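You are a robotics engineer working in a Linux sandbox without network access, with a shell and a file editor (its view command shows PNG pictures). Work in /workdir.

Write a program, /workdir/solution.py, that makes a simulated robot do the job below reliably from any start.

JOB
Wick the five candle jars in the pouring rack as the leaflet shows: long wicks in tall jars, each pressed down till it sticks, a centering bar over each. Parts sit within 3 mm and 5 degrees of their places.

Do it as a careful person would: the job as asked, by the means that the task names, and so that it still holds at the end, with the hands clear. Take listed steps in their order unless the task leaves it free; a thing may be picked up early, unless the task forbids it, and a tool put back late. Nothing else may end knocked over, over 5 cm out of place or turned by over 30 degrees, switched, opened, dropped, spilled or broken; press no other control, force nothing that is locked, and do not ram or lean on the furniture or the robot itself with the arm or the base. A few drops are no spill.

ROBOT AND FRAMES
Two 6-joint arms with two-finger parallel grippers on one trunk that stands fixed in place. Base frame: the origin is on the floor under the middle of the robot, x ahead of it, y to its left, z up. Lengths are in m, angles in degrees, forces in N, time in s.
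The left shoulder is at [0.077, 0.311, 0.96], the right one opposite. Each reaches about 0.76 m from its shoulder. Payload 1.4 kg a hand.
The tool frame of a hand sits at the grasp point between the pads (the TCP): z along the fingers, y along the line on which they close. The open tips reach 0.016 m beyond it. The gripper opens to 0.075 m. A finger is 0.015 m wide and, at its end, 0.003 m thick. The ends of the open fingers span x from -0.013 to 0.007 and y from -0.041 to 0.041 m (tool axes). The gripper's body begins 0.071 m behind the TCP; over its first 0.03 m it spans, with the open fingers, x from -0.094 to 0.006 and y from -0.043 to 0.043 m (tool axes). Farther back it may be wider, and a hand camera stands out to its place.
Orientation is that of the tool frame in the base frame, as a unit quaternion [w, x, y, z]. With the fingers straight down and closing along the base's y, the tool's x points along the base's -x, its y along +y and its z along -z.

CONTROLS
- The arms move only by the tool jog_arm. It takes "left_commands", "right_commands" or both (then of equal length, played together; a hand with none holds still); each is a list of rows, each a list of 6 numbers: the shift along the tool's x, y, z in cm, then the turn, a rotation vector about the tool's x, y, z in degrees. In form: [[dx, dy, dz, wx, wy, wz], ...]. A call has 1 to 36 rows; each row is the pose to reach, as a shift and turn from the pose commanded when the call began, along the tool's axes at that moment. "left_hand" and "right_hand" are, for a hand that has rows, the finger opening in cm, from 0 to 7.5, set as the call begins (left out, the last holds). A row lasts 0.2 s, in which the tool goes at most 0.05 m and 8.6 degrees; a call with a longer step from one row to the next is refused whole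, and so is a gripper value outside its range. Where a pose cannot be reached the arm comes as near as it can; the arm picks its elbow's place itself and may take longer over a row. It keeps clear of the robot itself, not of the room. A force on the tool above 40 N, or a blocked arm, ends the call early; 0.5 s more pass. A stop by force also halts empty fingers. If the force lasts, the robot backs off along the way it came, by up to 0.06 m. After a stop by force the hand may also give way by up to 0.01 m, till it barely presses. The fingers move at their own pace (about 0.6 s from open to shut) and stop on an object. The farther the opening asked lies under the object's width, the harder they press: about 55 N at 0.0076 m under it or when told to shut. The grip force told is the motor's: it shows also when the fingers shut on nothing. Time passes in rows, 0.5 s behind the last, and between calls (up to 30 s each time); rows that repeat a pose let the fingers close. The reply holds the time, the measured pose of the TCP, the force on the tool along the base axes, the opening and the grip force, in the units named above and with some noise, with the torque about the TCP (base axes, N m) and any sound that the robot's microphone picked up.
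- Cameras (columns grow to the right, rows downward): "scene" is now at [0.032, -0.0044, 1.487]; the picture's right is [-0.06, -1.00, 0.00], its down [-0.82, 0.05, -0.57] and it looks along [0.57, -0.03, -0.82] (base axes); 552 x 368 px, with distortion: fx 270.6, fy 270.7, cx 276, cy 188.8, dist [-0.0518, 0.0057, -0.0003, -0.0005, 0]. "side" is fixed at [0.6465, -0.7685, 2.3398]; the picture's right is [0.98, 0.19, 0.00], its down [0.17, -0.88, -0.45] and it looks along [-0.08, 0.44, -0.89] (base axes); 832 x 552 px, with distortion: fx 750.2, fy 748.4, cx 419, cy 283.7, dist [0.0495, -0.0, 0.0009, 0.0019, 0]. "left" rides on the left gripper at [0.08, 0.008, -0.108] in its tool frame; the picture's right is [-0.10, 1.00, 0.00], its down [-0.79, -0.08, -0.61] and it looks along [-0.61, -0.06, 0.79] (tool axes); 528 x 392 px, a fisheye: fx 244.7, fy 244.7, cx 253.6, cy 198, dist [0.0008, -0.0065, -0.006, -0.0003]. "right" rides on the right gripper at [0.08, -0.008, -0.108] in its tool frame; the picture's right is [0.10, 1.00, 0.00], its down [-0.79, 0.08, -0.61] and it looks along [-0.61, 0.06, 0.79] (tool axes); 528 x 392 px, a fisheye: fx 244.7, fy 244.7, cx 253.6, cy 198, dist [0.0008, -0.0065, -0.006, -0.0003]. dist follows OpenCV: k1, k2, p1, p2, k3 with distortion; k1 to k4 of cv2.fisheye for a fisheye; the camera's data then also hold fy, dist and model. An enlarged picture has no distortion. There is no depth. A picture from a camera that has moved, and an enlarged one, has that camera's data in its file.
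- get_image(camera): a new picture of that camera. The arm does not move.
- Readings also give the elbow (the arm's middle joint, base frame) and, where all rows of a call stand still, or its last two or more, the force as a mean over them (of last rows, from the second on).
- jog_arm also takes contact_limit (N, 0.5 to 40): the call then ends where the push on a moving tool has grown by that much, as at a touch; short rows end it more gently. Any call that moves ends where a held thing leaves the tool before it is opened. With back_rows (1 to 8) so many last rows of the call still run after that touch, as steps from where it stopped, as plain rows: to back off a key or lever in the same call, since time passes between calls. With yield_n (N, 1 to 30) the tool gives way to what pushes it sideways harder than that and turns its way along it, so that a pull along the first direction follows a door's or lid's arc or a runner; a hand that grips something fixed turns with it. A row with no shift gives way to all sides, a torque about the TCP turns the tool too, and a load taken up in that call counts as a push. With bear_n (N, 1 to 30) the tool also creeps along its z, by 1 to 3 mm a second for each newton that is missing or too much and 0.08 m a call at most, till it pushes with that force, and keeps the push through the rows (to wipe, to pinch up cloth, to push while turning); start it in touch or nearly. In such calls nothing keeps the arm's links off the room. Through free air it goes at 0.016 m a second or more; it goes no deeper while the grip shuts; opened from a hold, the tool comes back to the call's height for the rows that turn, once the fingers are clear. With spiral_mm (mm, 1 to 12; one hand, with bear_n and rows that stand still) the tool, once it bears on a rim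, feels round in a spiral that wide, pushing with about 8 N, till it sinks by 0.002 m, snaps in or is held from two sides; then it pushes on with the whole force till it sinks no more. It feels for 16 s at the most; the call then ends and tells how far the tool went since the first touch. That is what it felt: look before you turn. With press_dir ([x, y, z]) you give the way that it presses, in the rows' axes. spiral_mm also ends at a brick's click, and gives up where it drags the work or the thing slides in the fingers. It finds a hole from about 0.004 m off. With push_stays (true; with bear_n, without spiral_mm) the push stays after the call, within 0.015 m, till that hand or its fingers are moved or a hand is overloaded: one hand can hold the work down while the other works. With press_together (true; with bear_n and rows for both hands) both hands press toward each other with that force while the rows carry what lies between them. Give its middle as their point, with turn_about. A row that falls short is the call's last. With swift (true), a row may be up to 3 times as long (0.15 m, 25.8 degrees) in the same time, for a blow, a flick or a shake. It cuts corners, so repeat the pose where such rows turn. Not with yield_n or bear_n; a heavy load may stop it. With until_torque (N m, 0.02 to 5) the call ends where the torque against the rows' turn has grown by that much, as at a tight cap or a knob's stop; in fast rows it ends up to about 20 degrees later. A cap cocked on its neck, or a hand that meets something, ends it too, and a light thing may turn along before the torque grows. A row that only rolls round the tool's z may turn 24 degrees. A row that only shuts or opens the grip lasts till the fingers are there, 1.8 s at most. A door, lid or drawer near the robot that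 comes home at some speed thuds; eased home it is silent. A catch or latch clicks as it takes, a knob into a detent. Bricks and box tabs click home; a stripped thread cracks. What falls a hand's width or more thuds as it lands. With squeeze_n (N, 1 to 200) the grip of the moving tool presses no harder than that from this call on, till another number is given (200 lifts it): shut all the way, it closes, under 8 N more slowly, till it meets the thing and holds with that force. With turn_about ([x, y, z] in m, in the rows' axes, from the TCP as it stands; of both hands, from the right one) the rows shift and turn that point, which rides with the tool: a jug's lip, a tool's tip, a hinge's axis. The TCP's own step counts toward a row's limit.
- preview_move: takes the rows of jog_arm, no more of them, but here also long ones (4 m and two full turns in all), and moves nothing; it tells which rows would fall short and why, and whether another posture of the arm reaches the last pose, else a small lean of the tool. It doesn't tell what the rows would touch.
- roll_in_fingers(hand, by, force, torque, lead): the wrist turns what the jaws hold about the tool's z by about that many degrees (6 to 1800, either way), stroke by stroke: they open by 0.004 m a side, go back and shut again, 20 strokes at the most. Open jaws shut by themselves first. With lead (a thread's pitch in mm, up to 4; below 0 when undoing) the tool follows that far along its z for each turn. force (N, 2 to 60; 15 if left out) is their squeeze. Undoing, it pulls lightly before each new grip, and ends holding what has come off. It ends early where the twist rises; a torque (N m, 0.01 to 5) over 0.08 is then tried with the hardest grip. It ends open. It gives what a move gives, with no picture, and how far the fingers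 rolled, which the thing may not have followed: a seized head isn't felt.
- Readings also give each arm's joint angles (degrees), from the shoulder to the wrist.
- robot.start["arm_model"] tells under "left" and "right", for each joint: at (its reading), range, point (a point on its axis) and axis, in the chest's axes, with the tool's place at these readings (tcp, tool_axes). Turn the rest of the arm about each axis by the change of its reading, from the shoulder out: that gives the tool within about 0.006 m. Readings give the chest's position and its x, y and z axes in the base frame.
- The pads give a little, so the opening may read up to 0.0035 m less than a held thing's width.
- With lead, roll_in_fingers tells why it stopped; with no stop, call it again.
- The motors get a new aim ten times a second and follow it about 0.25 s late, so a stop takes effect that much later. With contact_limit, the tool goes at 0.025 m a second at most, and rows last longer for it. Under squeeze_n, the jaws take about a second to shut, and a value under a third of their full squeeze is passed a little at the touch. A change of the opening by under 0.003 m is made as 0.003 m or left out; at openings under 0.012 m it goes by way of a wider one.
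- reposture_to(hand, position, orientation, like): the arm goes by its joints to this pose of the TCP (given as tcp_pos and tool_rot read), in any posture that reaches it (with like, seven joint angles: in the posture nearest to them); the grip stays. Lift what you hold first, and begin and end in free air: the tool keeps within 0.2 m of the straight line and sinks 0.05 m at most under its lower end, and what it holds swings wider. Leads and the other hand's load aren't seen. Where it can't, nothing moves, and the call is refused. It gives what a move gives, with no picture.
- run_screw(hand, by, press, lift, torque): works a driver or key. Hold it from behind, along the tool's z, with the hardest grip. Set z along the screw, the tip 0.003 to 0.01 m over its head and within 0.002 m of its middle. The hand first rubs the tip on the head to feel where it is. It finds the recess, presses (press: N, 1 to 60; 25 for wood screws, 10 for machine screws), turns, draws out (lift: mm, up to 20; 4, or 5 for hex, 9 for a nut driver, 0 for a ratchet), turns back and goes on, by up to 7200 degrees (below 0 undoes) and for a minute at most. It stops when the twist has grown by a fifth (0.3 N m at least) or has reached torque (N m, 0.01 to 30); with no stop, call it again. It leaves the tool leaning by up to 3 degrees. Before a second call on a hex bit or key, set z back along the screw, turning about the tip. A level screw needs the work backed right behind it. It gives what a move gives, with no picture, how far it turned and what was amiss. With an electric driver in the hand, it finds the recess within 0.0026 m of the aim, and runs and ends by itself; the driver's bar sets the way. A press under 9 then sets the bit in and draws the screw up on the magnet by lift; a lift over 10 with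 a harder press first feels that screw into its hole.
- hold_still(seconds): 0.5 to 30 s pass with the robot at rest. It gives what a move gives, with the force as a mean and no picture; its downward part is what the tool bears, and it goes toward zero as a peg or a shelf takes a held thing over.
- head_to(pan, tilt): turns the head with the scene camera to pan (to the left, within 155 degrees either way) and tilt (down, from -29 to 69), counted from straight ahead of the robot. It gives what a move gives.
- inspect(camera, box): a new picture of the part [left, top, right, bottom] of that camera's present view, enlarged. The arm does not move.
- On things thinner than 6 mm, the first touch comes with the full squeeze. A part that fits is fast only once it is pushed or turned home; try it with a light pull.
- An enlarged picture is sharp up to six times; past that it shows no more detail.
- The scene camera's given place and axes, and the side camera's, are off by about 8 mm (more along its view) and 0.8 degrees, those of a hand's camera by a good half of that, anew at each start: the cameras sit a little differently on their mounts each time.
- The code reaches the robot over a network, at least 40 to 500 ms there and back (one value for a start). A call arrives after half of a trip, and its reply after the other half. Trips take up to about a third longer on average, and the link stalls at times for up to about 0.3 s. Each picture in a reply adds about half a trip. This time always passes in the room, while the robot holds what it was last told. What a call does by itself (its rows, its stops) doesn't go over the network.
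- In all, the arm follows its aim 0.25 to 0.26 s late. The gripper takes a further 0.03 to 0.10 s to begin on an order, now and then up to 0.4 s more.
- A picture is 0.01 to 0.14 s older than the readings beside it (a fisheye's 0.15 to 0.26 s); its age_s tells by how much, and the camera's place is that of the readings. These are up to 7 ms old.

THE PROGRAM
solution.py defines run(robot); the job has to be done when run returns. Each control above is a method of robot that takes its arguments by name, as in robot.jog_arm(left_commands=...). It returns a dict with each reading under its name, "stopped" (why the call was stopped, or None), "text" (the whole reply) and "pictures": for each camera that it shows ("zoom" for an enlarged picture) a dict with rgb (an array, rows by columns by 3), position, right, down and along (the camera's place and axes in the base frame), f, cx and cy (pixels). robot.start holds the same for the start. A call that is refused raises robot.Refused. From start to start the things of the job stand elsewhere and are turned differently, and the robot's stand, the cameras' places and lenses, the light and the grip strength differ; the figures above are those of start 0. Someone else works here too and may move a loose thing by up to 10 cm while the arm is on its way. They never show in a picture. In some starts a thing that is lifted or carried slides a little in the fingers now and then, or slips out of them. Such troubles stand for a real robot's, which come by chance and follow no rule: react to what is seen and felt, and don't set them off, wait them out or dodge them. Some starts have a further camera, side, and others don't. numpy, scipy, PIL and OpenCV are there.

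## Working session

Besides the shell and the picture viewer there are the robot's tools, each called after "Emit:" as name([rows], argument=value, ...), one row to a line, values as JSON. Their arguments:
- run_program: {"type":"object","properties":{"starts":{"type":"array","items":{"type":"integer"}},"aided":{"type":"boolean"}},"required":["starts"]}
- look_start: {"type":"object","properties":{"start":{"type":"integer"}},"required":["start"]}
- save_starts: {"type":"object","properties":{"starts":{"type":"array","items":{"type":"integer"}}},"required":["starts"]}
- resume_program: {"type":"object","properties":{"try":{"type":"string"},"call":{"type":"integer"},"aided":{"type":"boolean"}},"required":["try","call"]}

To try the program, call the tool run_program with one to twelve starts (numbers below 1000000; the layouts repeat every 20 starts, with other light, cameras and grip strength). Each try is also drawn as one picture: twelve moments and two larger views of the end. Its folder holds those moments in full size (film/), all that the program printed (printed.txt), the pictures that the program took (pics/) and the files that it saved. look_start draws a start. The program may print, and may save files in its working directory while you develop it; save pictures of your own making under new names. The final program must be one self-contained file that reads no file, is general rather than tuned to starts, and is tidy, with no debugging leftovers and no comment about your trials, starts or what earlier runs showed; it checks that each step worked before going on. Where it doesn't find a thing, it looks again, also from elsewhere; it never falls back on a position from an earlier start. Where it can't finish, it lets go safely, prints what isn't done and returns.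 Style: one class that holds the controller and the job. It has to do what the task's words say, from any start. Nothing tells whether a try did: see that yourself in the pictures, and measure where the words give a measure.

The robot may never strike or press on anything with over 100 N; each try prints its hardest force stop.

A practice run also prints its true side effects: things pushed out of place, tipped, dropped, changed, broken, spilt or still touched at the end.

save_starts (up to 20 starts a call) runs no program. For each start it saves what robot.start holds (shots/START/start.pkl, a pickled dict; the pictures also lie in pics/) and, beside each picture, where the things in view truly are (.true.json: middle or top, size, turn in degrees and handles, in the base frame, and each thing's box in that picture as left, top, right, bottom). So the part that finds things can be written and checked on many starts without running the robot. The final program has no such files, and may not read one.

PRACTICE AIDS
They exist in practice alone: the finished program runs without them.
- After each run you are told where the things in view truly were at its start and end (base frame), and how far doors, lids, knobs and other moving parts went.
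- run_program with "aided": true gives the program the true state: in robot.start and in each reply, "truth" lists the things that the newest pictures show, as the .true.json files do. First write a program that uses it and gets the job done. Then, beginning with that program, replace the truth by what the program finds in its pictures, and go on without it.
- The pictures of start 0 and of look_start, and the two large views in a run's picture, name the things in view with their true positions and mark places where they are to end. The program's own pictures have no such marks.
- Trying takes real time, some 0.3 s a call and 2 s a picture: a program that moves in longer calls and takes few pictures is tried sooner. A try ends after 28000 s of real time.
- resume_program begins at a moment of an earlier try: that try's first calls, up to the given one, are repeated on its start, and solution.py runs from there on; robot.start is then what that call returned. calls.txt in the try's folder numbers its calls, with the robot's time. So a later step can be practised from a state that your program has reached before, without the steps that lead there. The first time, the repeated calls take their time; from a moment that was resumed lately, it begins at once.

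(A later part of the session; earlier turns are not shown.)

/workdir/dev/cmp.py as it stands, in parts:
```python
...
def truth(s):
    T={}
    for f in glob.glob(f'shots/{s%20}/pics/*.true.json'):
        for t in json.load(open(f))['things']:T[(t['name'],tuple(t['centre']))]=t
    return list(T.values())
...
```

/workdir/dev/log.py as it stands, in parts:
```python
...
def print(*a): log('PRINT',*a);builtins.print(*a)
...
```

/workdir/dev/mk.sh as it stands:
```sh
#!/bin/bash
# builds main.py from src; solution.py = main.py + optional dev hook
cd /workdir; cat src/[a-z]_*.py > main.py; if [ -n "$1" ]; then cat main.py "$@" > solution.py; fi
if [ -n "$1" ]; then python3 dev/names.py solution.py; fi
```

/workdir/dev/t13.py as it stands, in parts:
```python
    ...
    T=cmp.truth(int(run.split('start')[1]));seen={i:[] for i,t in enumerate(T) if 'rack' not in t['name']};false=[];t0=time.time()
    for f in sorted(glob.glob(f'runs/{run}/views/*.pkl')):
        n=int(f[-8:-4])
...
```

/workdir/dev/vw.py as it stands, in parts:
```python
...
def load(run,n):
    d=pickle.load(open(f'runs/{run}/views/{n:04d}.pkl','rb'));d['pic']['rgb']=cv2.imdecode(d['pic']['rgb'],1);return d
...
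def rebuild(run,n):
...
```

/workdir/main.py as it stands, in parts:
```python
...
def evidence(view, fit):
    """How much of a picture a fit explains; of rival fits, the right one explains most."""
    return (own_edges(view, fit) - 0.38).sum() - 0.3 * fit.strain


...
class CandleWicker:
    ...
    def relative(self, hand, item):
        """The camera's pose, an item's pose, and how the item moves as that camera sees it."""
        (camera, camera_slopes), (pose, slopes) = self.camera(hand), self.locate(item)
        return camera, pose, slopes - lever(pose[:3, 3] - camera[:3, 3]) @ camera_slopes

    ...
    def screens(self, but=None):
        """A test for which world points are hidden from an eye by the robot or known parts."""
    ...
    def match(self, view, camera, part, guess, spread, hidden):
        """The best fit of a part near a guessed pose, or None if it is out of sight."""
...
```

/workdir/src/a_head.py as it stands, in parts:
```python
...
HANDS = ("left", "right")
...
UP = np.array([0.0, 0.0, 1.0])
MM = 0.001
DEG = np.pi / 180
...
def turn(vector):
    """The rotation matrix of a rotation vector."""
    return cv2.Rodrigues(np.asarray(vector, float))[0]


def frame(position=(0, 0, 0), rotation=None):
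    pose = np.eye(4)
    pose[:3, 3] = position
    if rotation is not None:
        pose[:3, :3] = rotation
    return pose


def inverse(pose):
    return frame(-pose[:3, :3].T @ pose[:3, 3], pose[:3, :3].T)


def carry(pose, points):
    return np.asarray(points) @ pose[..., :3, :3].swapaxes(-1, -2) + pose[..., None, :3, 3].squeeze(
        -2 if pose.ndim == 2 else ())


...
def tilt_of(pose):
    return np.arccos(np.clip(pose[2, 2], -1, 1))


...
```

View /workdir/v/a.png

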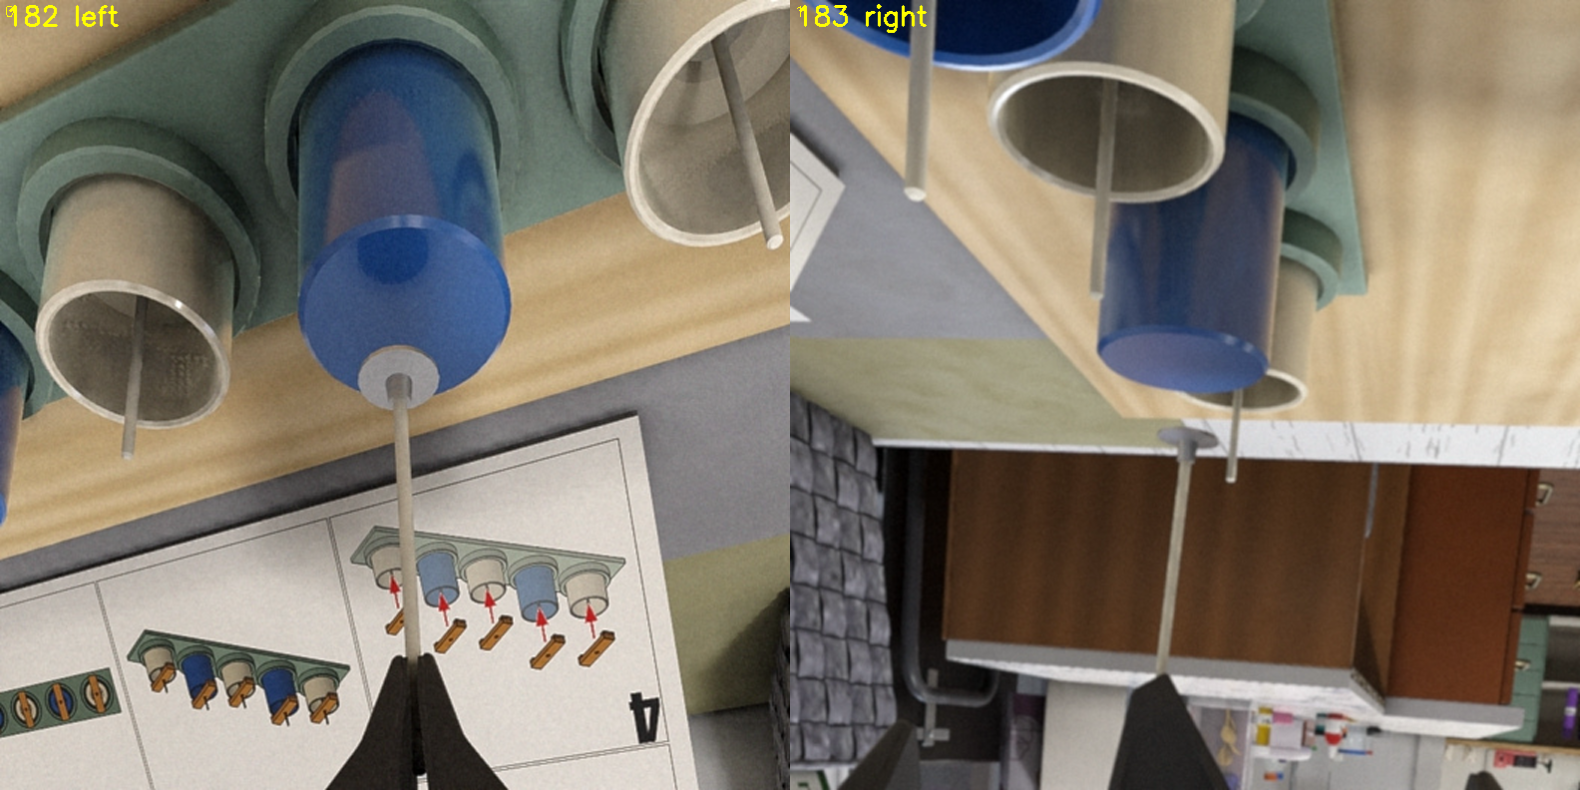

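```bash
cd /workdir && export OMP_NUM_THREADS=1 && sed -n '250,290p;945,975p' runs/017_start76/out.txt | grep -v -E 'jog|err' | cut -c1-200; grep -E 'ENTER tall jar' runs/015_start16/out.txt
```

```text
      short jar: True q0.73/s1/v1.00 q0.73/s0/v1.00 d (-0.1 -0.1 0.2) (-0.0 0.0 0.0) now (451.7 438.7 738.7) t0.6 y121.2
  SEARCH_PATCH (483.9 278.6 750.0) ['tall jar'] 1 [693s]
  TRAVEL left (414.2 385.5 974.2) head-60 lean-30 side0 [693s t226]
    view 56 left f295 grain 0.037 call 95
  look_over left (483.9 278.6 750.0) 
      rack: True q0.66/s2/v1.00 d (-0.0 -0.0 0.0) (0.0 0.0 0.0) now (586.4 20.0 749.8) t0.2 y90.0
      short wick: True q0.62/s1/v1.00 d (-0.0 0.0 -0.0) (0.0 -0.0 0.0) now (446.6 115.6 750.1) t0.2 y-104.4
      short wick: True q0.63/s4/v1.00 d (0.1 0.0 -0.1) (0.0 0.0 -0.0) now (446.5 170.5 750.1) t0.1 y-102.3
      tall jar: False q0.49/s31/v1.00 d (0.0 0.0 0.0) (0.0 0.0 0.0) now (473.4 269.4 750.1) t0.0 y-158.6
    view 57 left f1364 grain 0.028 call 96
      tall jar: True q0.76/s8/v1.00 d (0.1 -0.1 0.1) (0.0 -0.0 0.0) now (473.5 269.4 750.2) t0.0 y-158.6
      short jar: True q0.85/s6/v1.00 d (-0.6 -0.5 0.1) (-0.0 -0.1 0.0) now (649.7 406.4 747.9) t21.7 y-89.4
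      short jar: True q0.79/s3/v1.00 d (-0.2 -0.4 0.3) (-0.0 0.0 0.0) now (452.0 438.3 738.9) t0.4 y121.2
    view 58 left f1087 grain 0.027 call 97
    ENTER tall jar 0.72 (459.0 351.4 817.6) t179.3 y-49.0
  VERIFY tall jar [730s t231]
  TRAVEL left (452.1 376.8 950.7) head-90 lean-10 side0 [730s t231]
    view 59 left f762 grain 0.026 call 99
  look_over left (459.0 351.4 750.0) 
      tall jar: True q0.72/s8/v1.00 q0.76/s1/v1.00 d (0.5 -0.8 -0.9) (0.5 0.3 0.0) now (459.5 350.6 816.7) t179.9 y-49.0
FILL jar 0 [740s t242]
  PLAN left short jar at (650.0 406.5 747.8) t21.7 y-89.4 cost 2.7 width 50 tool (647.1 416.4 785.8) head62 lean-35 side-11  0s
  PICK  [740s t242]
  TRAVEL left (639.7 420.3 830.0) head62 lean-35 side-11 [742s t246]
    view 60 left f1016 grain 0.025 call 104
      short jar: True q0.91/s3/v1.00 d (0.4 -0.1 -0.4) (-0.0 0.2 -0.1) now (650.5 406.5 747.3) t21.7 y-89.4
    view 61 left f1081 grain 0.026 call 106
      short jar: True q0.93/s10/v1.00 d (-0.0 -0.0 0.1) (-0.0 -0.0 0.0) now (650.4 406.4 747.4) t21.7 y-89.4
    view 62 left f1117 grain 0.030 call 109
PRINT the tall jar is in place at ring 2
CHECKPOINT 365 call 365
FILL jar 3 [1402s t590]
  PLAN left tall jar at (459.4 350.6 816.8) t179.9 y-49.0 cost 9.2 width 50 tool (459.4 350.2 770.4) head86 lean40 side-0 stop (376.4 -113.5 774.8) t90.0 y45.0 3s
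  PICK  [1405s t590]
  TRAVEL left (459.4 350.2 815.4) head86 lean40 side-0 [1405s t590]
    view 113 left f1250 grain 0.027 call 370
      tall jar: True q0.97/s1/v1.00 d (-0.0 -0.0 0.0) (-0.0 0.0 -0.0) now (459.4 350.6 816.8) t179.9 y-49.0
    view 114 left f1071 grain 0.035 call 373
      tall jar: True q0.97/s3/v1.00 d (-0.0 0.0 0.0) (-0.0 -0.0 -0.0) now (459.4 350.6 816.9) t179.9 y-49.0
    view 115 left f879 grain 0.036 call 376
      tall jar: True q0.96/s6/v1.00 d (0.0 -0.1 -0.1) (0.0 0.0 0.0) now (459.4 350.5 816.8) t179.9 y-49.0
  -> pick True
  LIFT left [1428s t613]
    view 116 left f874 grain 0.034 call 380
    ENTER tall jar 0.74 (474.4 270.7 749.9) t0.1 y-93.7
    ENTER tall jar 0.78 (458.5 352.0 749.9) t0.1 y138.7
```

```bash
cd /workdir && export OMP_NUM_THREADS=1 && python dev/vw.py 017_start76 58 59 113 114 115 116
```

```text
(no output)
```

View /workdir/v/a.png

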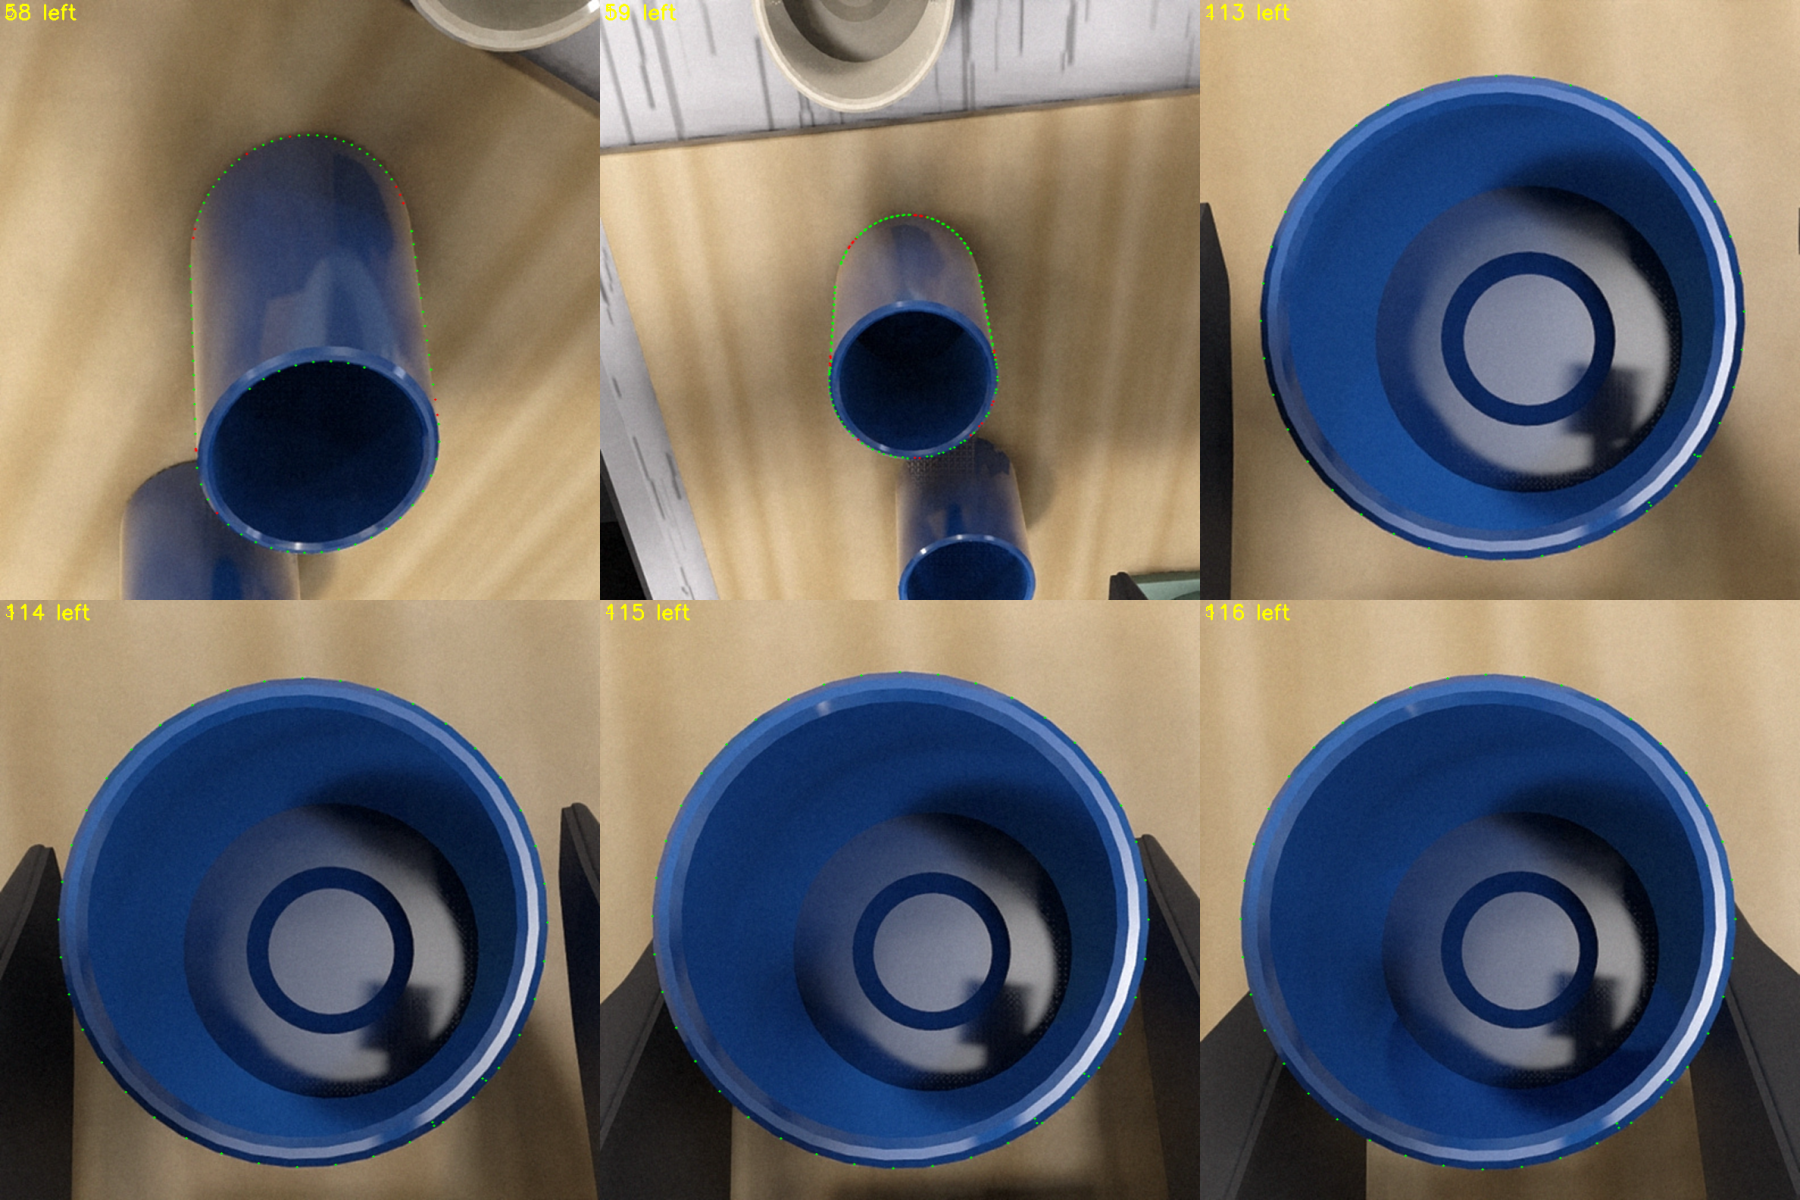

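```bash
cd /workdir && export OMP_NUM_THREADS=1 && cat > dev/t20.py <<'E'
import sys;sys.path[:0]=['dev','.']
from vw import *
import glob,re,random
kind=sys.argv[1];every=int(sys.argv[2]);out=[]
for run in sys.argv[3:]:
    truths=[];f=open(f'runs/{run}/truth.pkl','rb')
    ns=sorted(int(p[-8:-4]) for p in glob.glob(f'runs/{run}/views/*.pkl'))
    for n in ns[::every]:
        d=load(run,n)
        if not any(k==kind for k,_,_ in d['fits']):continue
        w,v,d=rebuild(run,n)
        for p in w.parts:
            if p.kind!=kind:continue
            cam,pose,sl=w.relative(v.hand,p)
            if not any(k==kind and np.linalg.norm(ft.pose[:3,3]-pose[:3,3])<.008 for k,_,ft in d['fits']):continue
            spread=2*sl@w.covariance@sl.T+np.diag(np.repeat([MM,DEG],3)**2)
            mid=frame(UP*p.height/2);ev=[];qs=[]
            for roll in ((0,180) if kind=='jar' else (0,90,180,270)):
                ft=w.match(v,cam,p,pose@mid@frame((0,0,0),turn([roll*DEG,0,0]))@inverse(mid),spread,w.screens(but=p))
                ev.append(evidence(v,ft) if ft else np.nan);qs.append(ft.quality if ft else 0)
                if roll==0:share=ft.share if ft else 0
            sight=carry(pose,UP*p.height/2)-cam[:3,3];dist=np.linalg.norm(sight)
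            ang=np.arccos(-sight@pose[:3,2]/dist)/DEG
            print(run,n,p.name.replace(' ','_'),'held' if p.parent in HANDS else 'seat' if p.parent is not None else 'free',f"{pose[1,3]*1000:.0f} tilt {tilt_of(pose)/DEG:.0f} ang {ang:.0f} dist {dist:.2f} px {v.picture['f']/dist/1000:.1f} share {share:.2f} ev",*[f'{e:.0f}' for e in ev],'q',*[f'{q:.2f}' for q in qs],flush=True)
E
sed -i 's/^            \(circle_edge(JAR_RADIUS - foot, foot, \)40/            \180/' src/a_head.py && grep -n 'JAR_RADIUS - foot' src/a_head.py && bash dev/mk.sh && (python dev/t20.py jar 1 017_start76 > /tmp/j1.txt 2>&1 & python dev/t20.py jar 3 017_start25 017_start50 017_start92 016_start3 016_start9 > /tmp/j2.txt 2>&1; wait); wc -l /tmp/j1.txt /tmp/j2.txt; grep tall /tmp/j1.txt | awk '($5>85 && $5<110 && $2>116) || $7>30' | cut -d' ' -f2- | head -70
```

```text
348:            circle_edge(JAR_RADIUS - foot, foot, 80, -foot, outward=1, upward=0),
349:            circle_edge(JAR_RADIUS - foot, foot, 80, foot, outward=-1, upward=-0.1),
  173 /tmp/j1.txt
  241 /tmp/j2.txt
  414 total
59 tall_jar free 351 tilt 179 ang 155 dist 0.30 px 2.5 share 1.00 ev 35 65 q 0.72 0.75
113 tall_jar free 351 tilt 180 ang 176 dist 0.18 px 7.0 share 1.00 ev 50 106 q 0.97 0.96
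114 tall_jar free 351 tilt 180 ang 175 dist 0.16 px 6.9 share 1.00 ev 49 101 q 0.97 0.95
115 tall_jar free 351 tilt 180 ang 175 dist 0.13 px 6.7 share 1.00 ev 47 93 q 0.95 0.95
116 tall_jar held 347 tilt 180 ang 174 dist 0.13 px 6.7 share 1.00 ev 48 89 q 0.96 0.95
117 tall_jar held -114 tilt 89 ang 174 dist 0.13 px 6.7 share 1.00 ev 47 87 q 0.94 0.94
118 tall_jar free -120 tilt 88 ang 158 dist 0.14 px 5.5 share 1.00 ev 51 92 q 0.89 0.85
119 tall_jar free -120 tilt 90 ang 85 dist 0.18 px 5.7 share 1.00 ev 44 43 q 0.81 0.81
120 tall_jar free -121 tilt 90 ang 85 dist 0.16 px 5.7 share 1.00 ev 42 41 q 0.79 0.80
121 tall_jar free -121 tilt 89 ang 84 dist 0.14 px 5.6 share 1.00 ev 42 39 q 0.80 0.78
122 tall_jar held -120 tilt 90 ang 84 dist 0.14 px 5.6 share 0.89 ev 36 37 q 0.79 0.81
123 tall_jar held 101 tilt 1 ang 83 dist 0.14 px 3.3 share 0.88 ev 27 27 q 0.73 0.72
124 tall_jar held 97 tilt 3 ang 83 dist 0.33 px 3.2 share 0.57 ev 24 25 q 0.73 0.70
125 tall_jar held 98 tilt 2 ang 85 dist 0.14 px 3.3 share 0.88 ev 30 26 q 0.74 0.70
126 tall_jar held 97 tilt 0 ang 79 dist 0.33 px 3.6 share 0.60 ev 22 19 q 0.67 0.62
127 tall_jar held 100 tilt 2 ang 85 dist 0.14 px 3.5 share 0.81 ev 29 25 q 0.81 0.79
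128 tall_jar free 97 tilt 1 ang 77 dist 0.34 px 3.9 share 0.67 ev 35 30 q 0.74 0.70
129 tall_jar free 97 tilt 0 ang 71 dist 0.14 px 4.1 share 0.70 ev 44 45 q 0.82 0.83
182 tall_jar seat 98 tilt 0 ang 36 dist 0.24 px 2.2 share 0.75 ev 21 24 q 0.57 0.67
183 tall_jar seat 98 tilt 0 ang 66 dist 0.34 px 2.0 share 0.69 ev 31 31 q 0.68 0.70
184 tall_jar seat 98 tilt 0 ang 36 dist 0.24 px 2.2 share 0.73 ev 19 25 q 0.55 0.68
188 tall_jar seat 98 tilt 0 ang 46 dist 0.30 px 2.8 share 0.74 ev 27 29 q 0.62 0.69
193 tall_jar seat 99 tilt 0 ang 35 dist 0.23 px 2.2 share 0.74 ev 24 27 q 0.59 0.70
194 tall_jar seat 99 tilt 0 ang 67 dist 0.34 px 2.0 share 0.72 ev 25 24 q 0.64 0.63
195 tall_jar seat 99 tilt 0 ang 35 dist 0.23 px 2.2 share 0.74 ev 24 27 q 0.59 0.71
199 tall_jar seat 99 tilt 0 ang 46 dist 0.30 px 3.0 share 0.73 ev 25 26 q 0.61 0.66
204 tall_jar seat 98 tilt 0 ang 40 dist 0.23 px 2.2 share 0.74 ev 26 27 q 0.63 0.70
205 tall_jar seat 98 tilt 0 ang 66 dist 0.34 px 2.0 share 0.69 ev 33 35 q 0.71 0.75
206 tall_jar seat 98 tilt 0 ang 40 dist 0.23 px 2.2 share 0.74 ev 28 27 q 0.64 0.68
210 tall_jar seat 98 tilt 0 ang 46 dist 0.30 px 2.7 share 0.74 ev 26 27 q 0.61 0.67
215 tall_jar seat 98 tilt 0 ang 47 dist 0.21 px 2.5 share 0.67 ev 19 23 q 0.58 0.66
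216 tall_jar seat 98 tilt 0 ang 67 dist 0.34 px 2.1 share 0.72 ev 28 27 q 0.64 0.65
217 tall_jar seat 98 tilt 0 ang 46 dist 0.21 px 2.5 share 0.67 ev 17 24 q 0.55 0.67
221 tall_jar seat 98 tilt 0 ang 46 dist 0.30 px 2.6 share 0.74 ev 24 28 q 0.60 0.69
226 tall_jar seat 98 tilt 0 ang 47 dist 0.19 px 2.6 share 0.63 ev 13 16 q 0.54 0.60
227 tall_jar seat 98 tilt 0 ang 68 dist 0.36 px 2.0 share 0.69 ev 33 35 q 0.71 0.75
228 tall_jar seat 98 tilt 0 ang 47 dist 0.19 px 2.6 share 0.63 ev 15 18 q 0.55 0.61
232 tall_jar seat 98 tilt 0 ang 46 dist 0.30 px 2.8 share 0.74 ev 22 28 q 0.58 0.68
237 tall_jar seat 98 tilt 0 ang 38 dist 0.23 px 2.2 share 0.76 ev 20 22 q 0.56 0.63
238 tall_jar seat 98 tilt 0 ang 66 dist 0.34 px 2.0 share 0.65 ev 28 32 q 0.68 0.72
239 tall_jar seat 98 tilt 0 ang 39 dist 0.23 px 2.2 share 0.73 ev 20 21 q 0.56 0.62
243 tall_jar seat 98 tilt 0 ang 46 dist 0.30 px 3.1 share 0.74 ev 15 20 q 0.52 0.60
248 tall_jar seat 98 tilt 0 ang 35 dist 0.23 px 2.2 share 0.76 ev 24 25 q 0.58 0.68
249 tall_jar seat 98 tilt 0 ang 67 dist 0.34 px 2.0 share 0.72 ev 23 22 q 0.60 0.61
250 tall_jar seat 98 tilt 0 ang 35 dist 0.23 px 2.2 share 0.75 ev 23 27 q 0.58 0.71
254 tall_jar seat 98 tilt 0 ang 46 dist 0.30 px 2.6 share 0.74 ev 25 29 q 0.61 0.69
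302 tall_jar seat 97 tilt 0 ang 46 dist 0.30 px 2.7 share 0.74 ev 25 26 q 0.61 0.67
```

```bash
cd /workdir && cat > /tmp/t.py <<'E'
import numpy as np
rows=[l.split() for f in('/tmp/j1.txt','/tmp/j2.txt') for l in open(f) if ' ev ' in l]
rows=[r for r in rows if not(r[0]=='017_start76' and r[2]=='tall_jar' and ((85<int(r[4])<110 and int(r[1])>116) or int(r[6])>30))]
a=np.array([[float(r[8]),float(r[12]),float(r[14]),float(r[16])-float(r[17]),float(r[19])-float(r[20]),r[2]=='tall_jar',r[3]=='seat'] for r in rows])
for tall in(0,1):
  for lo,hi in((0,20),(20,35),(35,50),(50,65),(65,75),(75,100)):
    m=(a[:,0]>=lo)&(a[:,0]<hi)&(a[:,5]==tall)&(a[:,2]>.6)&np.isfinite(a[:,3])
    if m.any():print(tall,lo,hi,m.sum(),'ev',np.percentile(a[m,3],[0,5,25,50,100]).round(0),'q',np.percentile(a[m,4],[0,5,25,50,100]).round(2))
for r,x in zip(rows,a):
    if x[3]<10 and x[0]<60:print(*r)
E
python /tmp/t.py
```

```text
0 0 20 28 ev [27. 34. 37. 44. 58.] q [-0.13 -0.11 -0.08 -0.05  0.03]
0 20 35 28 ev [17. 22. 28. 36. 50.] q [-0.11 -0.1  -0.07 -0.04  0.  ]
0 35 50 25 ev [ 4.  6.  9. 11. 23.] q [-0.08 -0.08 -0.05 -0.03  0.03]
0 50 65 24 ev [ 4.  5.  8. 10. 19.] q [-0.05 -0.01  0.03  0.05  0.11]
0 65 75 31 ev [-3.  0.  2.  5. 12.] q [-0.03 -0.02  0.    0.03  0.07]
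0 75 100 37 ev [-10.  -7.  -1.   0.   6.] q [-0.07 -0.05 -0.01  0.    0.05]
1 0 20 14 ev [-16.  -8.  23.  44.  69.] q [-0.12 -0.1  -0.08 -0.02  0.04]
1 20 35 20 ev [10. 12. 26. 31. 47.] q [-0.11 -0.06 -0.01  0.    0.04]
1 35 50 27 ev [-5. -2.  6.  8. 18.] q [-0.09 -0.08 -0.01  0.03  0.07]
1 50 65 21 ev [ 1.  3.  5.  7. 15.] q [0.   0.   0.02 0.03 0.07]
1 65 75 26 ev [-2. -0.  3.  4. 11.] q [-0.02 -0.02  0.01  0.02  0.07]
1 75 100 11 ev [-3. -2.  0.  1. 12.] q [-0.03 -0.02 -0.01  0.    0.04]
017_start76 40 short_jar free 29 tilt 0 ang 50 dist 0.40 px 0.7 share 1.00 ev 53 45 q 0.74 0.75
017_start76 46 tall_jar free 269 tilt 0 ang 43 dist 0.46 px 0.8 share 1.00 ev 16 15 q 0.49 0.55
017_start76 56 tall_jar free 269 tilt 0 ang 46 dist 0.36 px 0.8 share 1.00 ev 16 21 q 0.49 0.58
017_start76 85 short_jar free 19 tilt 1 ang 54 dist 0.17 px 4.6 share 0.73 ev 54 47 q 0.89 0.87
017_start76 101 tall_jar free 269 tilt 0 ang 57 dist 0.18 px 4.4 share 0.70 ev 44 37 q 0.81 0.77
017_start76 138 short_jar seat -138 tilt 0 ang 45 dist 0.17 px 4.5 share 0.68 ev 40 31 q 0.77 0.76
017_start76 145 short_jar seat 19 tilt 0 ang 42 dist 0.21 px 2.5 share 0.77 ev 49 43 q 0.79 0.86
017_start76 147 short_jar seat 19 tilt 0 ang 42 dist 0.21 px 2.4 share 0.75 ev 49 45 q 0.80 0.88
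017_start76 149 short_jar seat 19 tilt 0 ang 58 dist 0.17 px 4.1 share 0.70 ev 48 39 q 0.85 0.79
017_start76 167 tall_jar seat -58 tilt 0 ang 37 dist 0.22 px 2.3 share 0.77 ev 28 24 q 0.64 0.65
017_start76 169 tall_jar seat -59 tilt 0 ang 37 dist 0.22 px 2.3 share 0.73 ev 33 28 q 0.68 0.70
017_start76 171 tall_jar seat -59 tilt 0 ang 50 dist 0.17 px 3.6 share 0.72 ev 35 28 q 0.71 0.68
017_start76 173 tall_jar seat -59 tilt 1 ang 51 dist 0.16 px 3.7 share 0.72 ev 36 31 q 0.72 0.70
017_start76 175 tall_jar seat -58 tilt 0 ang 50 dist 0.17 px 3.6 share 0.71 ev 32 26 q 0.69 0.67
017_start76 177 tall_jar seat -58 tilt 0 ang 48 dist 0.17 px 3.9 share 0.73 ev 36 30 q 0.72 0.69
017_start76 261 short_jar seat -137 tilt 0 ang 38 dist 0.19 px 3.2 share 0.73 ev 38 29 q 0.69 0.73
017_start76 270 short_jar seat 20 tilt 0 ang 51 dist 0.18 px 3.0 share 0.71 ev 41 34 q 0.78 0.76
017_start76 276 short_jar seat 20 tilt 0 ang 55 dist 0.17 px 4.2 share 0.58 ev 30 21 q 0.74 0.66
017_start76 292 tall_jar seat -58 tilt 0 ang 43 dist 0.19 px 2.7 share 0.71 ev 28 21 q 0.65 0.62
017_start76 294 tall_jar seat -58 tilt 0 ang 43 dist 0.19 px 2.8 share 0.72 ev 30 24 q 0.66 0.65
017_start76 296 tall_jar seat -58 tilt 0 ang 46 dist 0.18 px 3.1 share 0.71 ev 26 20 q 0.63 0.60
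017_start76 298 tall_jar seat -58 tilt 0 ang 45 dist 0.19 px 3.8 share 0.59 ev 24 18 q 0.66 0.63
017_start76 299 short_jar seat -136 tilt 0 ang 39 dist 0.33 px 2.7 share 0.60 ev 26 20 q 0.65 0.69
017_start76 300 tall_jar seat -59 tilt 0 ang 38 dist 0.33 px 2.4 share 0.59 ev 20 18 q 0.62 0.67
017_start76 301 short_jar seat 19 tilt 0 ang 40 dist 0.34 px 2.3 share 0.48 ev 32 27 q 0.80 0.85
017_start76 303 short_jar seat 175 tilt 0 ang 39 dist 0.34 px 2.4 share 0.50 ev 32 29 q 0.77 0.85
017_start25 112 tall_jar held 149 tilt 1 ang 13 dist 0.15 px 6.8 share 0.97 ev -6 -3 q 0.38 0.38
017_start25 115 tall_jar held 6 tilt 0 ang 13 dist 0.15 px 6.8 share 0.94 ev 6 9 q 0.42 0.50
017_start25 118 tall_jar free -110 tilt 1 ang 18 dist 0.20 px 6.4 share 1.00 ev -18 -2 q 0.31 0.43
017_start25 127 tall_jar held 142 tilt 0 ang 57 dist 0.14 px 3.6 share 0.82 ev 50 45 q 0.80 0.79
017_start25 151 short_jar seat 66 tilt 0 ang 39 dist 0.20 px 2.7 share 0.73 ev 44 35 q 0.75 0.80
017_start25 175 tall_jar seat -12 tilt 0 ang 59 dist 0.17 px 3.4 share 0.71 ev 42 38 q 0.79 0.77
017_start25 199 short_jar seat -90 tilt 0 ang 50 dist 0.19 px 4.5 share 0.57 ev 35 26 q 0.79 0.73
017_start25 232 tall_jar seat -12 tilt 0 ang 51 dist 0.19 px 2.8 share 0.71 ev 32 25 q 0.69 0.66
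017_start25 238 tall_jar seat -12 tilt 0 ang 54 dist 0.19 px 3.5 share 0.58 ev 27 23 q 0.70 0.71
017_start25 259 tall_jar seat 144 tilt 0 ang 37 dist 0.33 px 2.5 share 0.60 ev 34 27 q 0.76 0.79
017_start50 136 short_jar seat -29 tilt 0 ang 59 dist 0.42 px 2.9 share 0.51 ev 38 30 q 0.89 0.84
017_start50 229 tall_jar seat 50 tilt 0 ang 35 dist 0.21 px 3.2 share 0.75 ev 29 28 q 0.64 0.70
017_start50 235 tall_jar seat 51 tilt 0 ang 36 dist 0.20 px 4.4 share 0.49 ev 31 27 q 0.79 0.85
017_start92 46 short_jar free 317 tilt 0 ang 49 dist 0.45 px 0.6 share 1.00 ev 56 49 q 0.75 0.75
017_start92 223 tall_jar seat -99 tilt 0 ang 30 dist 0.35 px 2.2 share 0.56 ev 29 23 q 0.69 0.79
016_start3 46 tall_jar free 316 tilt 0 ang 39 dist 0.43 px 0.8 share 1.00 ev 13 12 q 0.48 0.54
016_start3 121 short_jar seat -115 tilt 0 ang 59 dist 0.42 px 3.0 share 0.54 ev 34 30 q 0.80 0.79
016_start3 133 short_jar seat 40 tilt 0 ang 45 dist 0.17 px 4.5 share 0.68 ev 48 40 q 0.83 0.85
016_start3 151 tall_jar seat -38 tilt 0 ang 35 dist 0.23 px 2.2 share 0.73 ev 33 25 q 0.67 0.68
016_start3 157 tall_jar seat -38 tilt 0 ang 40 dist 0.20 px 4.0 share 0.72 ev 45 37 q 0.80 0.79
016_start3 214 tall_jar seat -37 tilt 0 ang 43 dist 0.20 px 2.8 share 0.72 ev 37 31 q 0.73 0.72
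016_start3 220 tall_jar seat -37 tilt 0 ang 46 dist 0.19 px 3.7 share 0.37 ev 23 20 q 0.80 0.79
016_start3 238 short_jar seat -115 tilt 0 ang 31 dist 0.34 px 2.3 share 0.48 ev 27 20 q 0.69 0.77
016_start3 241 tall_jar seat 118 tilt 0 ang 29 dist 0.34 px 2.3 share 0.58 ev 23 23 q 0.62 0.74
016_start9 40 tall_jar free 51 tilt 0 ang 55 dist 0.43 px 3.5 share 1.00 ev 50 43 q 0.73 0.70
016_start9 49 short_jar free 188 tilt 0 ang 51 dist 0.47 px 0.6 share 0.90 ev 48 43 q 0.74 0.75
016_start9 49 short_jar free 334 tilt 0 ang 49 dist 0.45 px 0.6 share 0.84 ev 43 36 q 0.72 0.72
016_start9 49 tall_jar free 321 tilt 0 ang 42 dist 0.39 px 0.7 share 0.77 ev 15 19 q 0.54 0.63
016_start9 67 tall_jar free 51 tilt 0 ang 58 dist 0.55 px 1.9 share 1.00 ev 30 29 q 0.61 0.61
016_start9 121 tall_jar held -52 tilt 0 ang 48 dist 0.16 px 4.2 share 0.81 ev 51 45 q 0.81 0.80
016_start9 244 tall_jar seat 103 tilt 0 ang 45 dist 0.20 px 2.7 share 0.71 ev 33 24 q 0.70 0.65
016_start9 250 tall_jar seat 103 tilt 0 ang 47 dist 0.19 px 3.8 share 0.58 ev 22 16 q 0.64 0.60
```

```bash
cd /workdir && export OMP_NUM_THREADS=1 && (python dev/t20.py bar 1 017_start27 > /tmp/b1.txt 2>&1 & python dev/t20.py bar 3 017_start19 017_start50 017_start92 016_start3  > /tmp/b2.txt 2>&1; wait); cat > /tmp/t.py <<'E'
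import numpy as np
rows=[l.split() for f in('/tmp/b1.txt','/tmp/b2.txt') for l in open(f) if ' ev ' in l]
a=np.array([[float(r[8]),float(r[12]),float(r[14]),float(r[16])-float(r[18]),float(r[16])-max(float(r[17]),float(r[19])),float(r[6])] for r in rows])
for px0,px1 in((0,1.5),(1.5,20)):
  for lo,hi in((0,20),(20,35),(35,50),(50,65),(65,100),(100,181)):
    m=(a[:,0]>=lo)&(a[:,0]<hi)&(a[:,2]>.6)&np.isfinite(a[:,3]+a[:,4])&(a[:,1]>=px0)&(a[:,1]<px1)
    if m.any():print(px0,lo,hi,m.sum(),'flip',np.percentile(a[m,3],[0,5,25,50,100]).round(0),'side',np.percentile(a[m,4],[0,5,25,50,100]).round(0))
for r,x in zip(rows,a):
    if min(x[3],x[4])<5 and x[1]>1.5 or x[5]>30:print(*r)
E
python /tmp/t.py
```

```text
0 0 20 3 flip [ 3.  4.  6.  9. 10.] side [22. 23. 26. 31. 38.]
0 20 35 11 flip [ 9. 10. 17. 20. 31.] side [20. 20. 24. 27. 46.]
0 35 50 9 flip [11. 12. 16. 19. 25.] side [17. 23. 36. 37. 40.]
0 100 181 1 flip [8. 8. 8. 8. 8.] side [28. 28. 28. 28. 28.]
1.5 0 20 10 flip [ 4.  5. 11. 14. 26.] side [32. 32. 35. 38. 51.]
1.5 20 35 33 flip [ 3.  4. 11. 21. 44.] side [15. 20. 31. 41. 56.]
1.5 35 50 27 flip [ 8.  9. 16. 23. 50.] side [25. 27. 31. 38. 60.]
1.5 50 65 39 flip [ 0. 11. 26. 29. 53.] side [22. 26. 32. 38. 64.]
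1.5 65 100 58 flip [ 3.  8. 20. 29. 50.] side [13. 28. 36. 44. 66.]
1.5 100 181 7 flip [33. 34. 37. 43. 48.] side [30. 33. 40. 49. 55.]
017_start27 49 bar free 61 tilt 179 ang 159 dist 0.40 px 0.9 share 0.69 ev 38 10 30 1 q 0.64 0.48 0.64 0.39
017_start27 55 bar free 59 tilt 180 ang 149 dist 0.32 px 2.1 share 1.00 ev 73 8 40 19 q 0.74 0.44 0.69 0.48
017_start27 186 bar held -363 tilt 1 ang 60 dist 0.14 px 9.0 share 0.64 ev 48 19 48 8 q 0.87 0.55 0.72 0.47
017_start27 197 bar held -368 tilt 0 ang 71 dist 0.14 px 10.8 share 0.61 ev 48 16 45 3 q 0.90 0.56 0.70 0.47
017_start27 216 bar free 60 tilt 180 ang 175 dist 0.20 px 6.2 share 1.00 ev 87 46 39 13 q 0.80 0.70 0.84 0.48
017_start27 217 bar free 60 tilt 180 ang 174 dist 0.17 px 6.3 share 1.00 ev 87 38 48 11 q 0.80 0.64 0.75 0.44
017_start27 218 bar free 60 tilt 180 ang 172 dist 0.15 px 6.4 share 1.00 ev 89 34 46 11 q 0.81 0.62 0.74 0.45
017_start27 219 bar held 62 tilt 179 ang 173 dist 0.15 px 6.5 share 0.83 ev 71 32 36 16 q 0.80 0.62 0.86 0.47
017_start27 220 bar held 15 tilt 105 ang 171 dist 0.15 px 6.5 share 0.86 ev 82 52 38 35 q 0.85 0.78 0.94 0.59
017_start27 221 bar free 12 tilt 90 ang 160 dist 0.16 px 5.8 share 1.00 ev 94 41 49 36 q 0.83 0.58 0.75 0.63
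017_start27 222 bar free 13 tilt 90 ang 93 dist 0.19 px 6.2 share 1.00 ev 80 18 61 13 q 0.90 0.47 0.80 0.54
017_start27 223 bar free 13 tilt 88 ang 94 dist 0.16 px 6.3 share 1.00 ev 77 19 38 17 q 0.89 0.47 0.68 0.53
017_start27 224 bar free 13 tilt 85 ang 95 dist 0.14 px 6.4 share 1.00 ev 71 24 32 21 q 0.87 0.50 0.61 0.64
017_start27 225 bar free 13 tilt 82 ang 99 dist 0.19 px 6.1 share 1.00 ev 55 17 8 17 q 0.65 0.47 0.43 0.51
017_start27 226 bar free 12 tilt 90 ang 94 dist 0.19 px 6.2 share 1.00 ev 81 24 62 42 q 0.92 0.50 0.79 0.72
017_start27 227 bar free 13 tilt 89 ang 94 dist 0.16 px 6.4 share 1.00 ev 72 12 36 11 q 0.87 0.44 0.65 0.47
017_start27 228 bar free 13 tilt 86 ang 95 dist 0.14 px 6.5 share 1.00 ev 69 18 28 19 q 0.86 0.47 0.59 0.53
017_start27 229 bar free 13 tilt 82 ang 33 dist 0.17 px 5.9 share 1.00 ev 55 40 51 34 q 0.80 0.59 0.64 0.63
017_start27 230 bar free 13 tilt 82 ang 27 dist 0.16 px 6.2 share 1.00 ev 57 35 47 39 q 0.81 0.57 0.62 0.67
017_start27 231 bar free 13 tilt 82 ang 20 dist 0.14 px 6.5 share 1.00 ev 58 36 55 37 q 0.88 0.55 0.66 0.67
017_start27 232 bar free 12 tilt 88 ang 94 dist 0.19 px 6.2 share 1.00 ev 78 22 53 13 q 0.90 0.49 0.76 0.54
017_start27 233 bar free 11 tilt 86 ang 93 dist 0.16 px 6.3 share 1.00 ev 80 14 61 14 q 0.91 0.47 0.80 0.55
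017_start27 234 bar free 12 tilt 85 ang 94 dist 0.14 px 6.4 share 1.00 ev 77 18 48 23 q 0.90 0.48 0.76 0.66
017_start27 235 bar held 12 tilt 84 ang 95 dist 0.14 px 6.4 share 0.88 ev 68 28 58 21 q 0.89 0.57 0.82 0.60
017_start27 243 bar held -26 tilt 0 ang 76 dist 0.32 px 2.5 share 0.61 ev 30 15 27 7 q 0.71 0.56 0.66 0.45
017_start92 208 bar held -326 tilt 0 ang 34 dist 0.15 px 7.1 share 0.61 ev 48 15 44 22 q 0.91 0.53 0.69 0.55
017_start92 214 bar held 80 tilt 1 ang 19 dist 0.15 px 6.5 share 0.83 ev 62 20 58 25 q 0.94 0.49 0.75 0.60
```

```bash
cd /workdir && awk '/^FILL jar 3/{c++} c==1' runs/017_start25/out.txt | cut -c1-190 | grep -v -E '^      err|^    jog' | head -90
```

```text
FILL jar 3 [1320s t517]
  PLAN left tall jar at (487.1 376.8 750.0) t0.1 y-152.7 cost 0.3 width 50 tool (486.6 379.2 807.1) head-78 lean20 side0  0s
  PICK  [1320s t517]
  TRAVEL left (486.6 379.2 852.1) head-78 lean20 side0 [1321s t520]
    view 105 left f1296 grain 0.014 call 319
      tall jar: True q0.95/s4/v1.00 d (-0.1 0.0 0.0) (0.0 0.1 -0.0) now (487.0 376.8 750.0) t0.1 y-152.7
    view 106 left f1130 grain 0.015 call 323
      tall jar: True q0.96/s1/v1.00 d (0.0 0.0 -0.0) (0.0 0.0 -0.0) now (487.0 376.9 750.0) t0.1 y-152.7
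    view 107 left f980 grain 0.017 call 325
      tall jar: True q0.95/s1/v1.00 d (0.0 -0.0 -0.0) (0.0 0.0 -0.0) now (487.0 376.8 750.0) t0.1 y-152.7
  -> pick True
  INSERT left 3 [1338s t534]
  LIFT left [1338s t534]
    view 108 left f973 grain 0.017 call 331
      tall jar: True q0.50/s9/v0.94 q0.51/s6/v0.94 q0.52/s6/v0.93 d (1.9 0.7 -0.7) (-3.2 3.0 0.0) now (485.1 378.0 771.9) t4.6 y-152.7
  BRING tall jar rise -7.9 0.0300 [1345s t535]
  TRAVEL left (598.0 144.6 845.2) head105 lean22 side4 [1345s t535]
    view 109 left f874 grain 0.021 call 336
      rack: True q0.84/s1/v0.06 d (0.1 -0.1 0.0) (0.0 -0.0 -0.0) now (593.5 65.6 749.9) t0.2 y89.9
      tall jar: True q0.46/s1/v0.94 q0.55/s6/v0.95 q0.51/s3/v0.93 d (3.2 -4.6 -1.1) (-1.1 -2.4 0.0) now (598.1 137.0 788.9) t3.4 y29.7
  POST_WATCH tall jar rise 30.0 0.0120 [1368s t548]
    view 110 right f1309 grain 0.019 call 340
      rack: True q0.56/s2/v0.28 q0.56/s1/v0.28 q0.57/s0/v0.28 d (-0.0 0.1 0.0) (0.0 0.0 -0.0) now (593.4 65.6 749.9) t0.2 y89.9
      tall jar: False q0.12/s9/v0.62 q0.38/s16/v0.57 q0.35/s18/v0.67 d (0.0 0.0 0.0) (0.0 0.0 0.0) now (599.0 135.2 789.3) t3.5 y29.8
    view 111 left f914 grain 0.021 call 341
      tall jar: True q0.56/s2/v0.95 q0.59/s2/v0.95 q0.53/s2/v0.95 d (0.1 -0.1 -0.0) (-0.0 -0.1 0.0) now (597.7 137.3 789.0) t3.4 y29.7
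  SEAT_PART tall jar rise 30.0 3 0.0120 0 [1415s t556]
  SINK tall jar rise 30.0 0.0190 0.0100 0.0015 [1415s t556]
  -> sink False risen 31.6
  -> seat_part False risen 31.6
  SEAT_PART tall jar rise 49.6 3 0.0120 1 [1430s t564]
  SINK tall jar rise 49.6 0.0190 0.0100 0.0015 [1430s t564]
  -> sink False risen 30.2
  -> seat_part False risen 30.2
  SEAT_PART tall jar rise 48.2 3 0.0120 2 [1453s t574]
  SINK tall jar rise 48.2 0.0190 0.0100 0.0015 [1453s t574]
  -> sink False risen 29.3
  -> seat_part False risen 29.3
  SEAT_PART tall jar rise 47.3 3 0.0120 3 [1474s t582]
  SINK tall jar rise 47.3 0.0190 0.0100 0.0015 [1474s t582]
  -> sink False risen 30.2
  -> seat_part False risen 30.2
FAILURE ('jar', 3) RuntimeError("the tall jar doesn't go into its place") insert:2121 < fill:2160 < work:2255
PRINT the tall jar doesn't go into its place
CHECKPOINT 362 call 362
  EMPTY_HAND left [1501s t591]
  LIFT left [1501s t591]
    view 112 left f1003 grain 0.022 call 364
      tall jar: False q0.37/s2/v0.95 q0.42/s10/v0.79 q0.48/s9/v0.90 d (0.0 0.0 0.0) (0.0 -0.0 0.0) now (590.7 149.0 834.7) t1.1 y29.9
  PUT_DOWN left (403.4 -63.8 750.0) t0.0 y0.0 [1506s t593]
  BRING tall jar rise 84.7 0.0200 [1506s t593]
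  TRAVEL left (398.2 -61.4 828.6) head-150 lean21 side6 [1506s t593]
  PARK right [1506s t593]
    view 113 left f1003 grain 0.021 call 371
      tall jar: False q0.35/s2/v0.95 q0.42/s12/v0.82 q0.50/s9/v0.85 d (0.0 0.0 0.0) (0.0 -0.0 -0.0) now (499.4 81.9 867.2) t7.2 y27.0
FAILURE None RuntimeError('the tall jar is not as it should be') watch:1952 < bring:1964 < put_down:2007 < empty_hand:2177 < put_right:2224 < work:2252
PRINT the tall jar is not as it should be
CHECKPOINT 371 call 371
  EMPTY_HAND left [1527s t608]
  LIFT left [1527s t608]
    view 114 left f1003 grain 0.020 call 373
      tall jar: False q0.33/s1/v0.95 q0.40/s11/v0.84 q0.47/s11/v0.92 d (0.0 0.0 0.0) (0.0 -0.0 -0.0) now (493.9 87.7 886.8) t6.4 y27.4
  PUT_DOWN left (404.0 6.2 750.0) t0.0 y0.0 [1533s t612]
  BRING tall jar rise 136.8 0.0200 [1533s t612]
  TRAVEL left (398.8 8.5 828.6) head-150 lean21 side6 [1533s t612]
    view 115 left f1003 grain 0.016 call 377
      tall jar: True q0.41/s3/v0.95 q0.41/s8/v0.84 q0.53/s10/v0.87 d (-1.5 13.5 -12.0) (10.3 -3.0 0.0) now (402.9 19.7 762.2) t10.3 y135.7
  TRAVEL left (404.0 7.7 841.4) head-149 lean12 side13 [1554s t625]
    view 116 left f1031 grain 0.016 call 380
      tall jar: False q0.47/s0/v0.87 q0.49/s1/v0.84 q0.52/s5/v0.88 d (0.0 0.0 0.0) (-0.0 -0.0 0.0) now (401.7 7.7 774.1) t0.8 y135.0
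FAILURE None RuntimeError('the tall jar is not as it should be') watch:1952 < bring:1964 < put_down:2007 < empty_hand:2177 < put_right:2224 < work:2252
PRINT the tall jar is not as it should be
CHECKPOINT 380 call 380
  EMPTY_HAND left [1565s t629]
  LIFT left [1565s t629]
    view 117 left f1031 grain 0.017 call 382
      tall jar: False q0.49/s9/v0.85 q0.56/s2/v0.86 q0.52/s4/v0.89 d (0.0 0.0 0.0) (-0.0 0.0 -0.0) now (398.5 10.6 794.3) t1.3 y134.9
  PUT_DOWN left (403.0 -110.4 750.0) t0.0 y0.0 [1572s t632]
  BRING tall jar rise 44.3 0.0350 [1572s t632]
  TRAVEL left (403.0 -108.8 856.4) head-149 lean12 side13 [1572s t632]
  SINK tall jar rise 35.0 0.0080 0.0060 0.0020 [1577s t637]
  -> sink True risen 8.5
  SINK tall jar rise -2.5 -0.0150 0.0040 [1604s t649]
  -> sink False risen 8.4
  RELEASE left [1608s t650]
  BACK_OFF left [1613s t652]
    view 118 left f1278 grain 0.011 call 399
      tall jar: False q0.26/s7/v1.00 q0.36/s9/v0.96 q0.44/s6/v0.71 d (0.0 0.0 0.0) (0.0 0.0 0.0) now (406.3 -110.1 758.4) t1.2 y135.1
  LOSE tall jar [1618s t654]
  FORGET tall jar [1618s t654]
```

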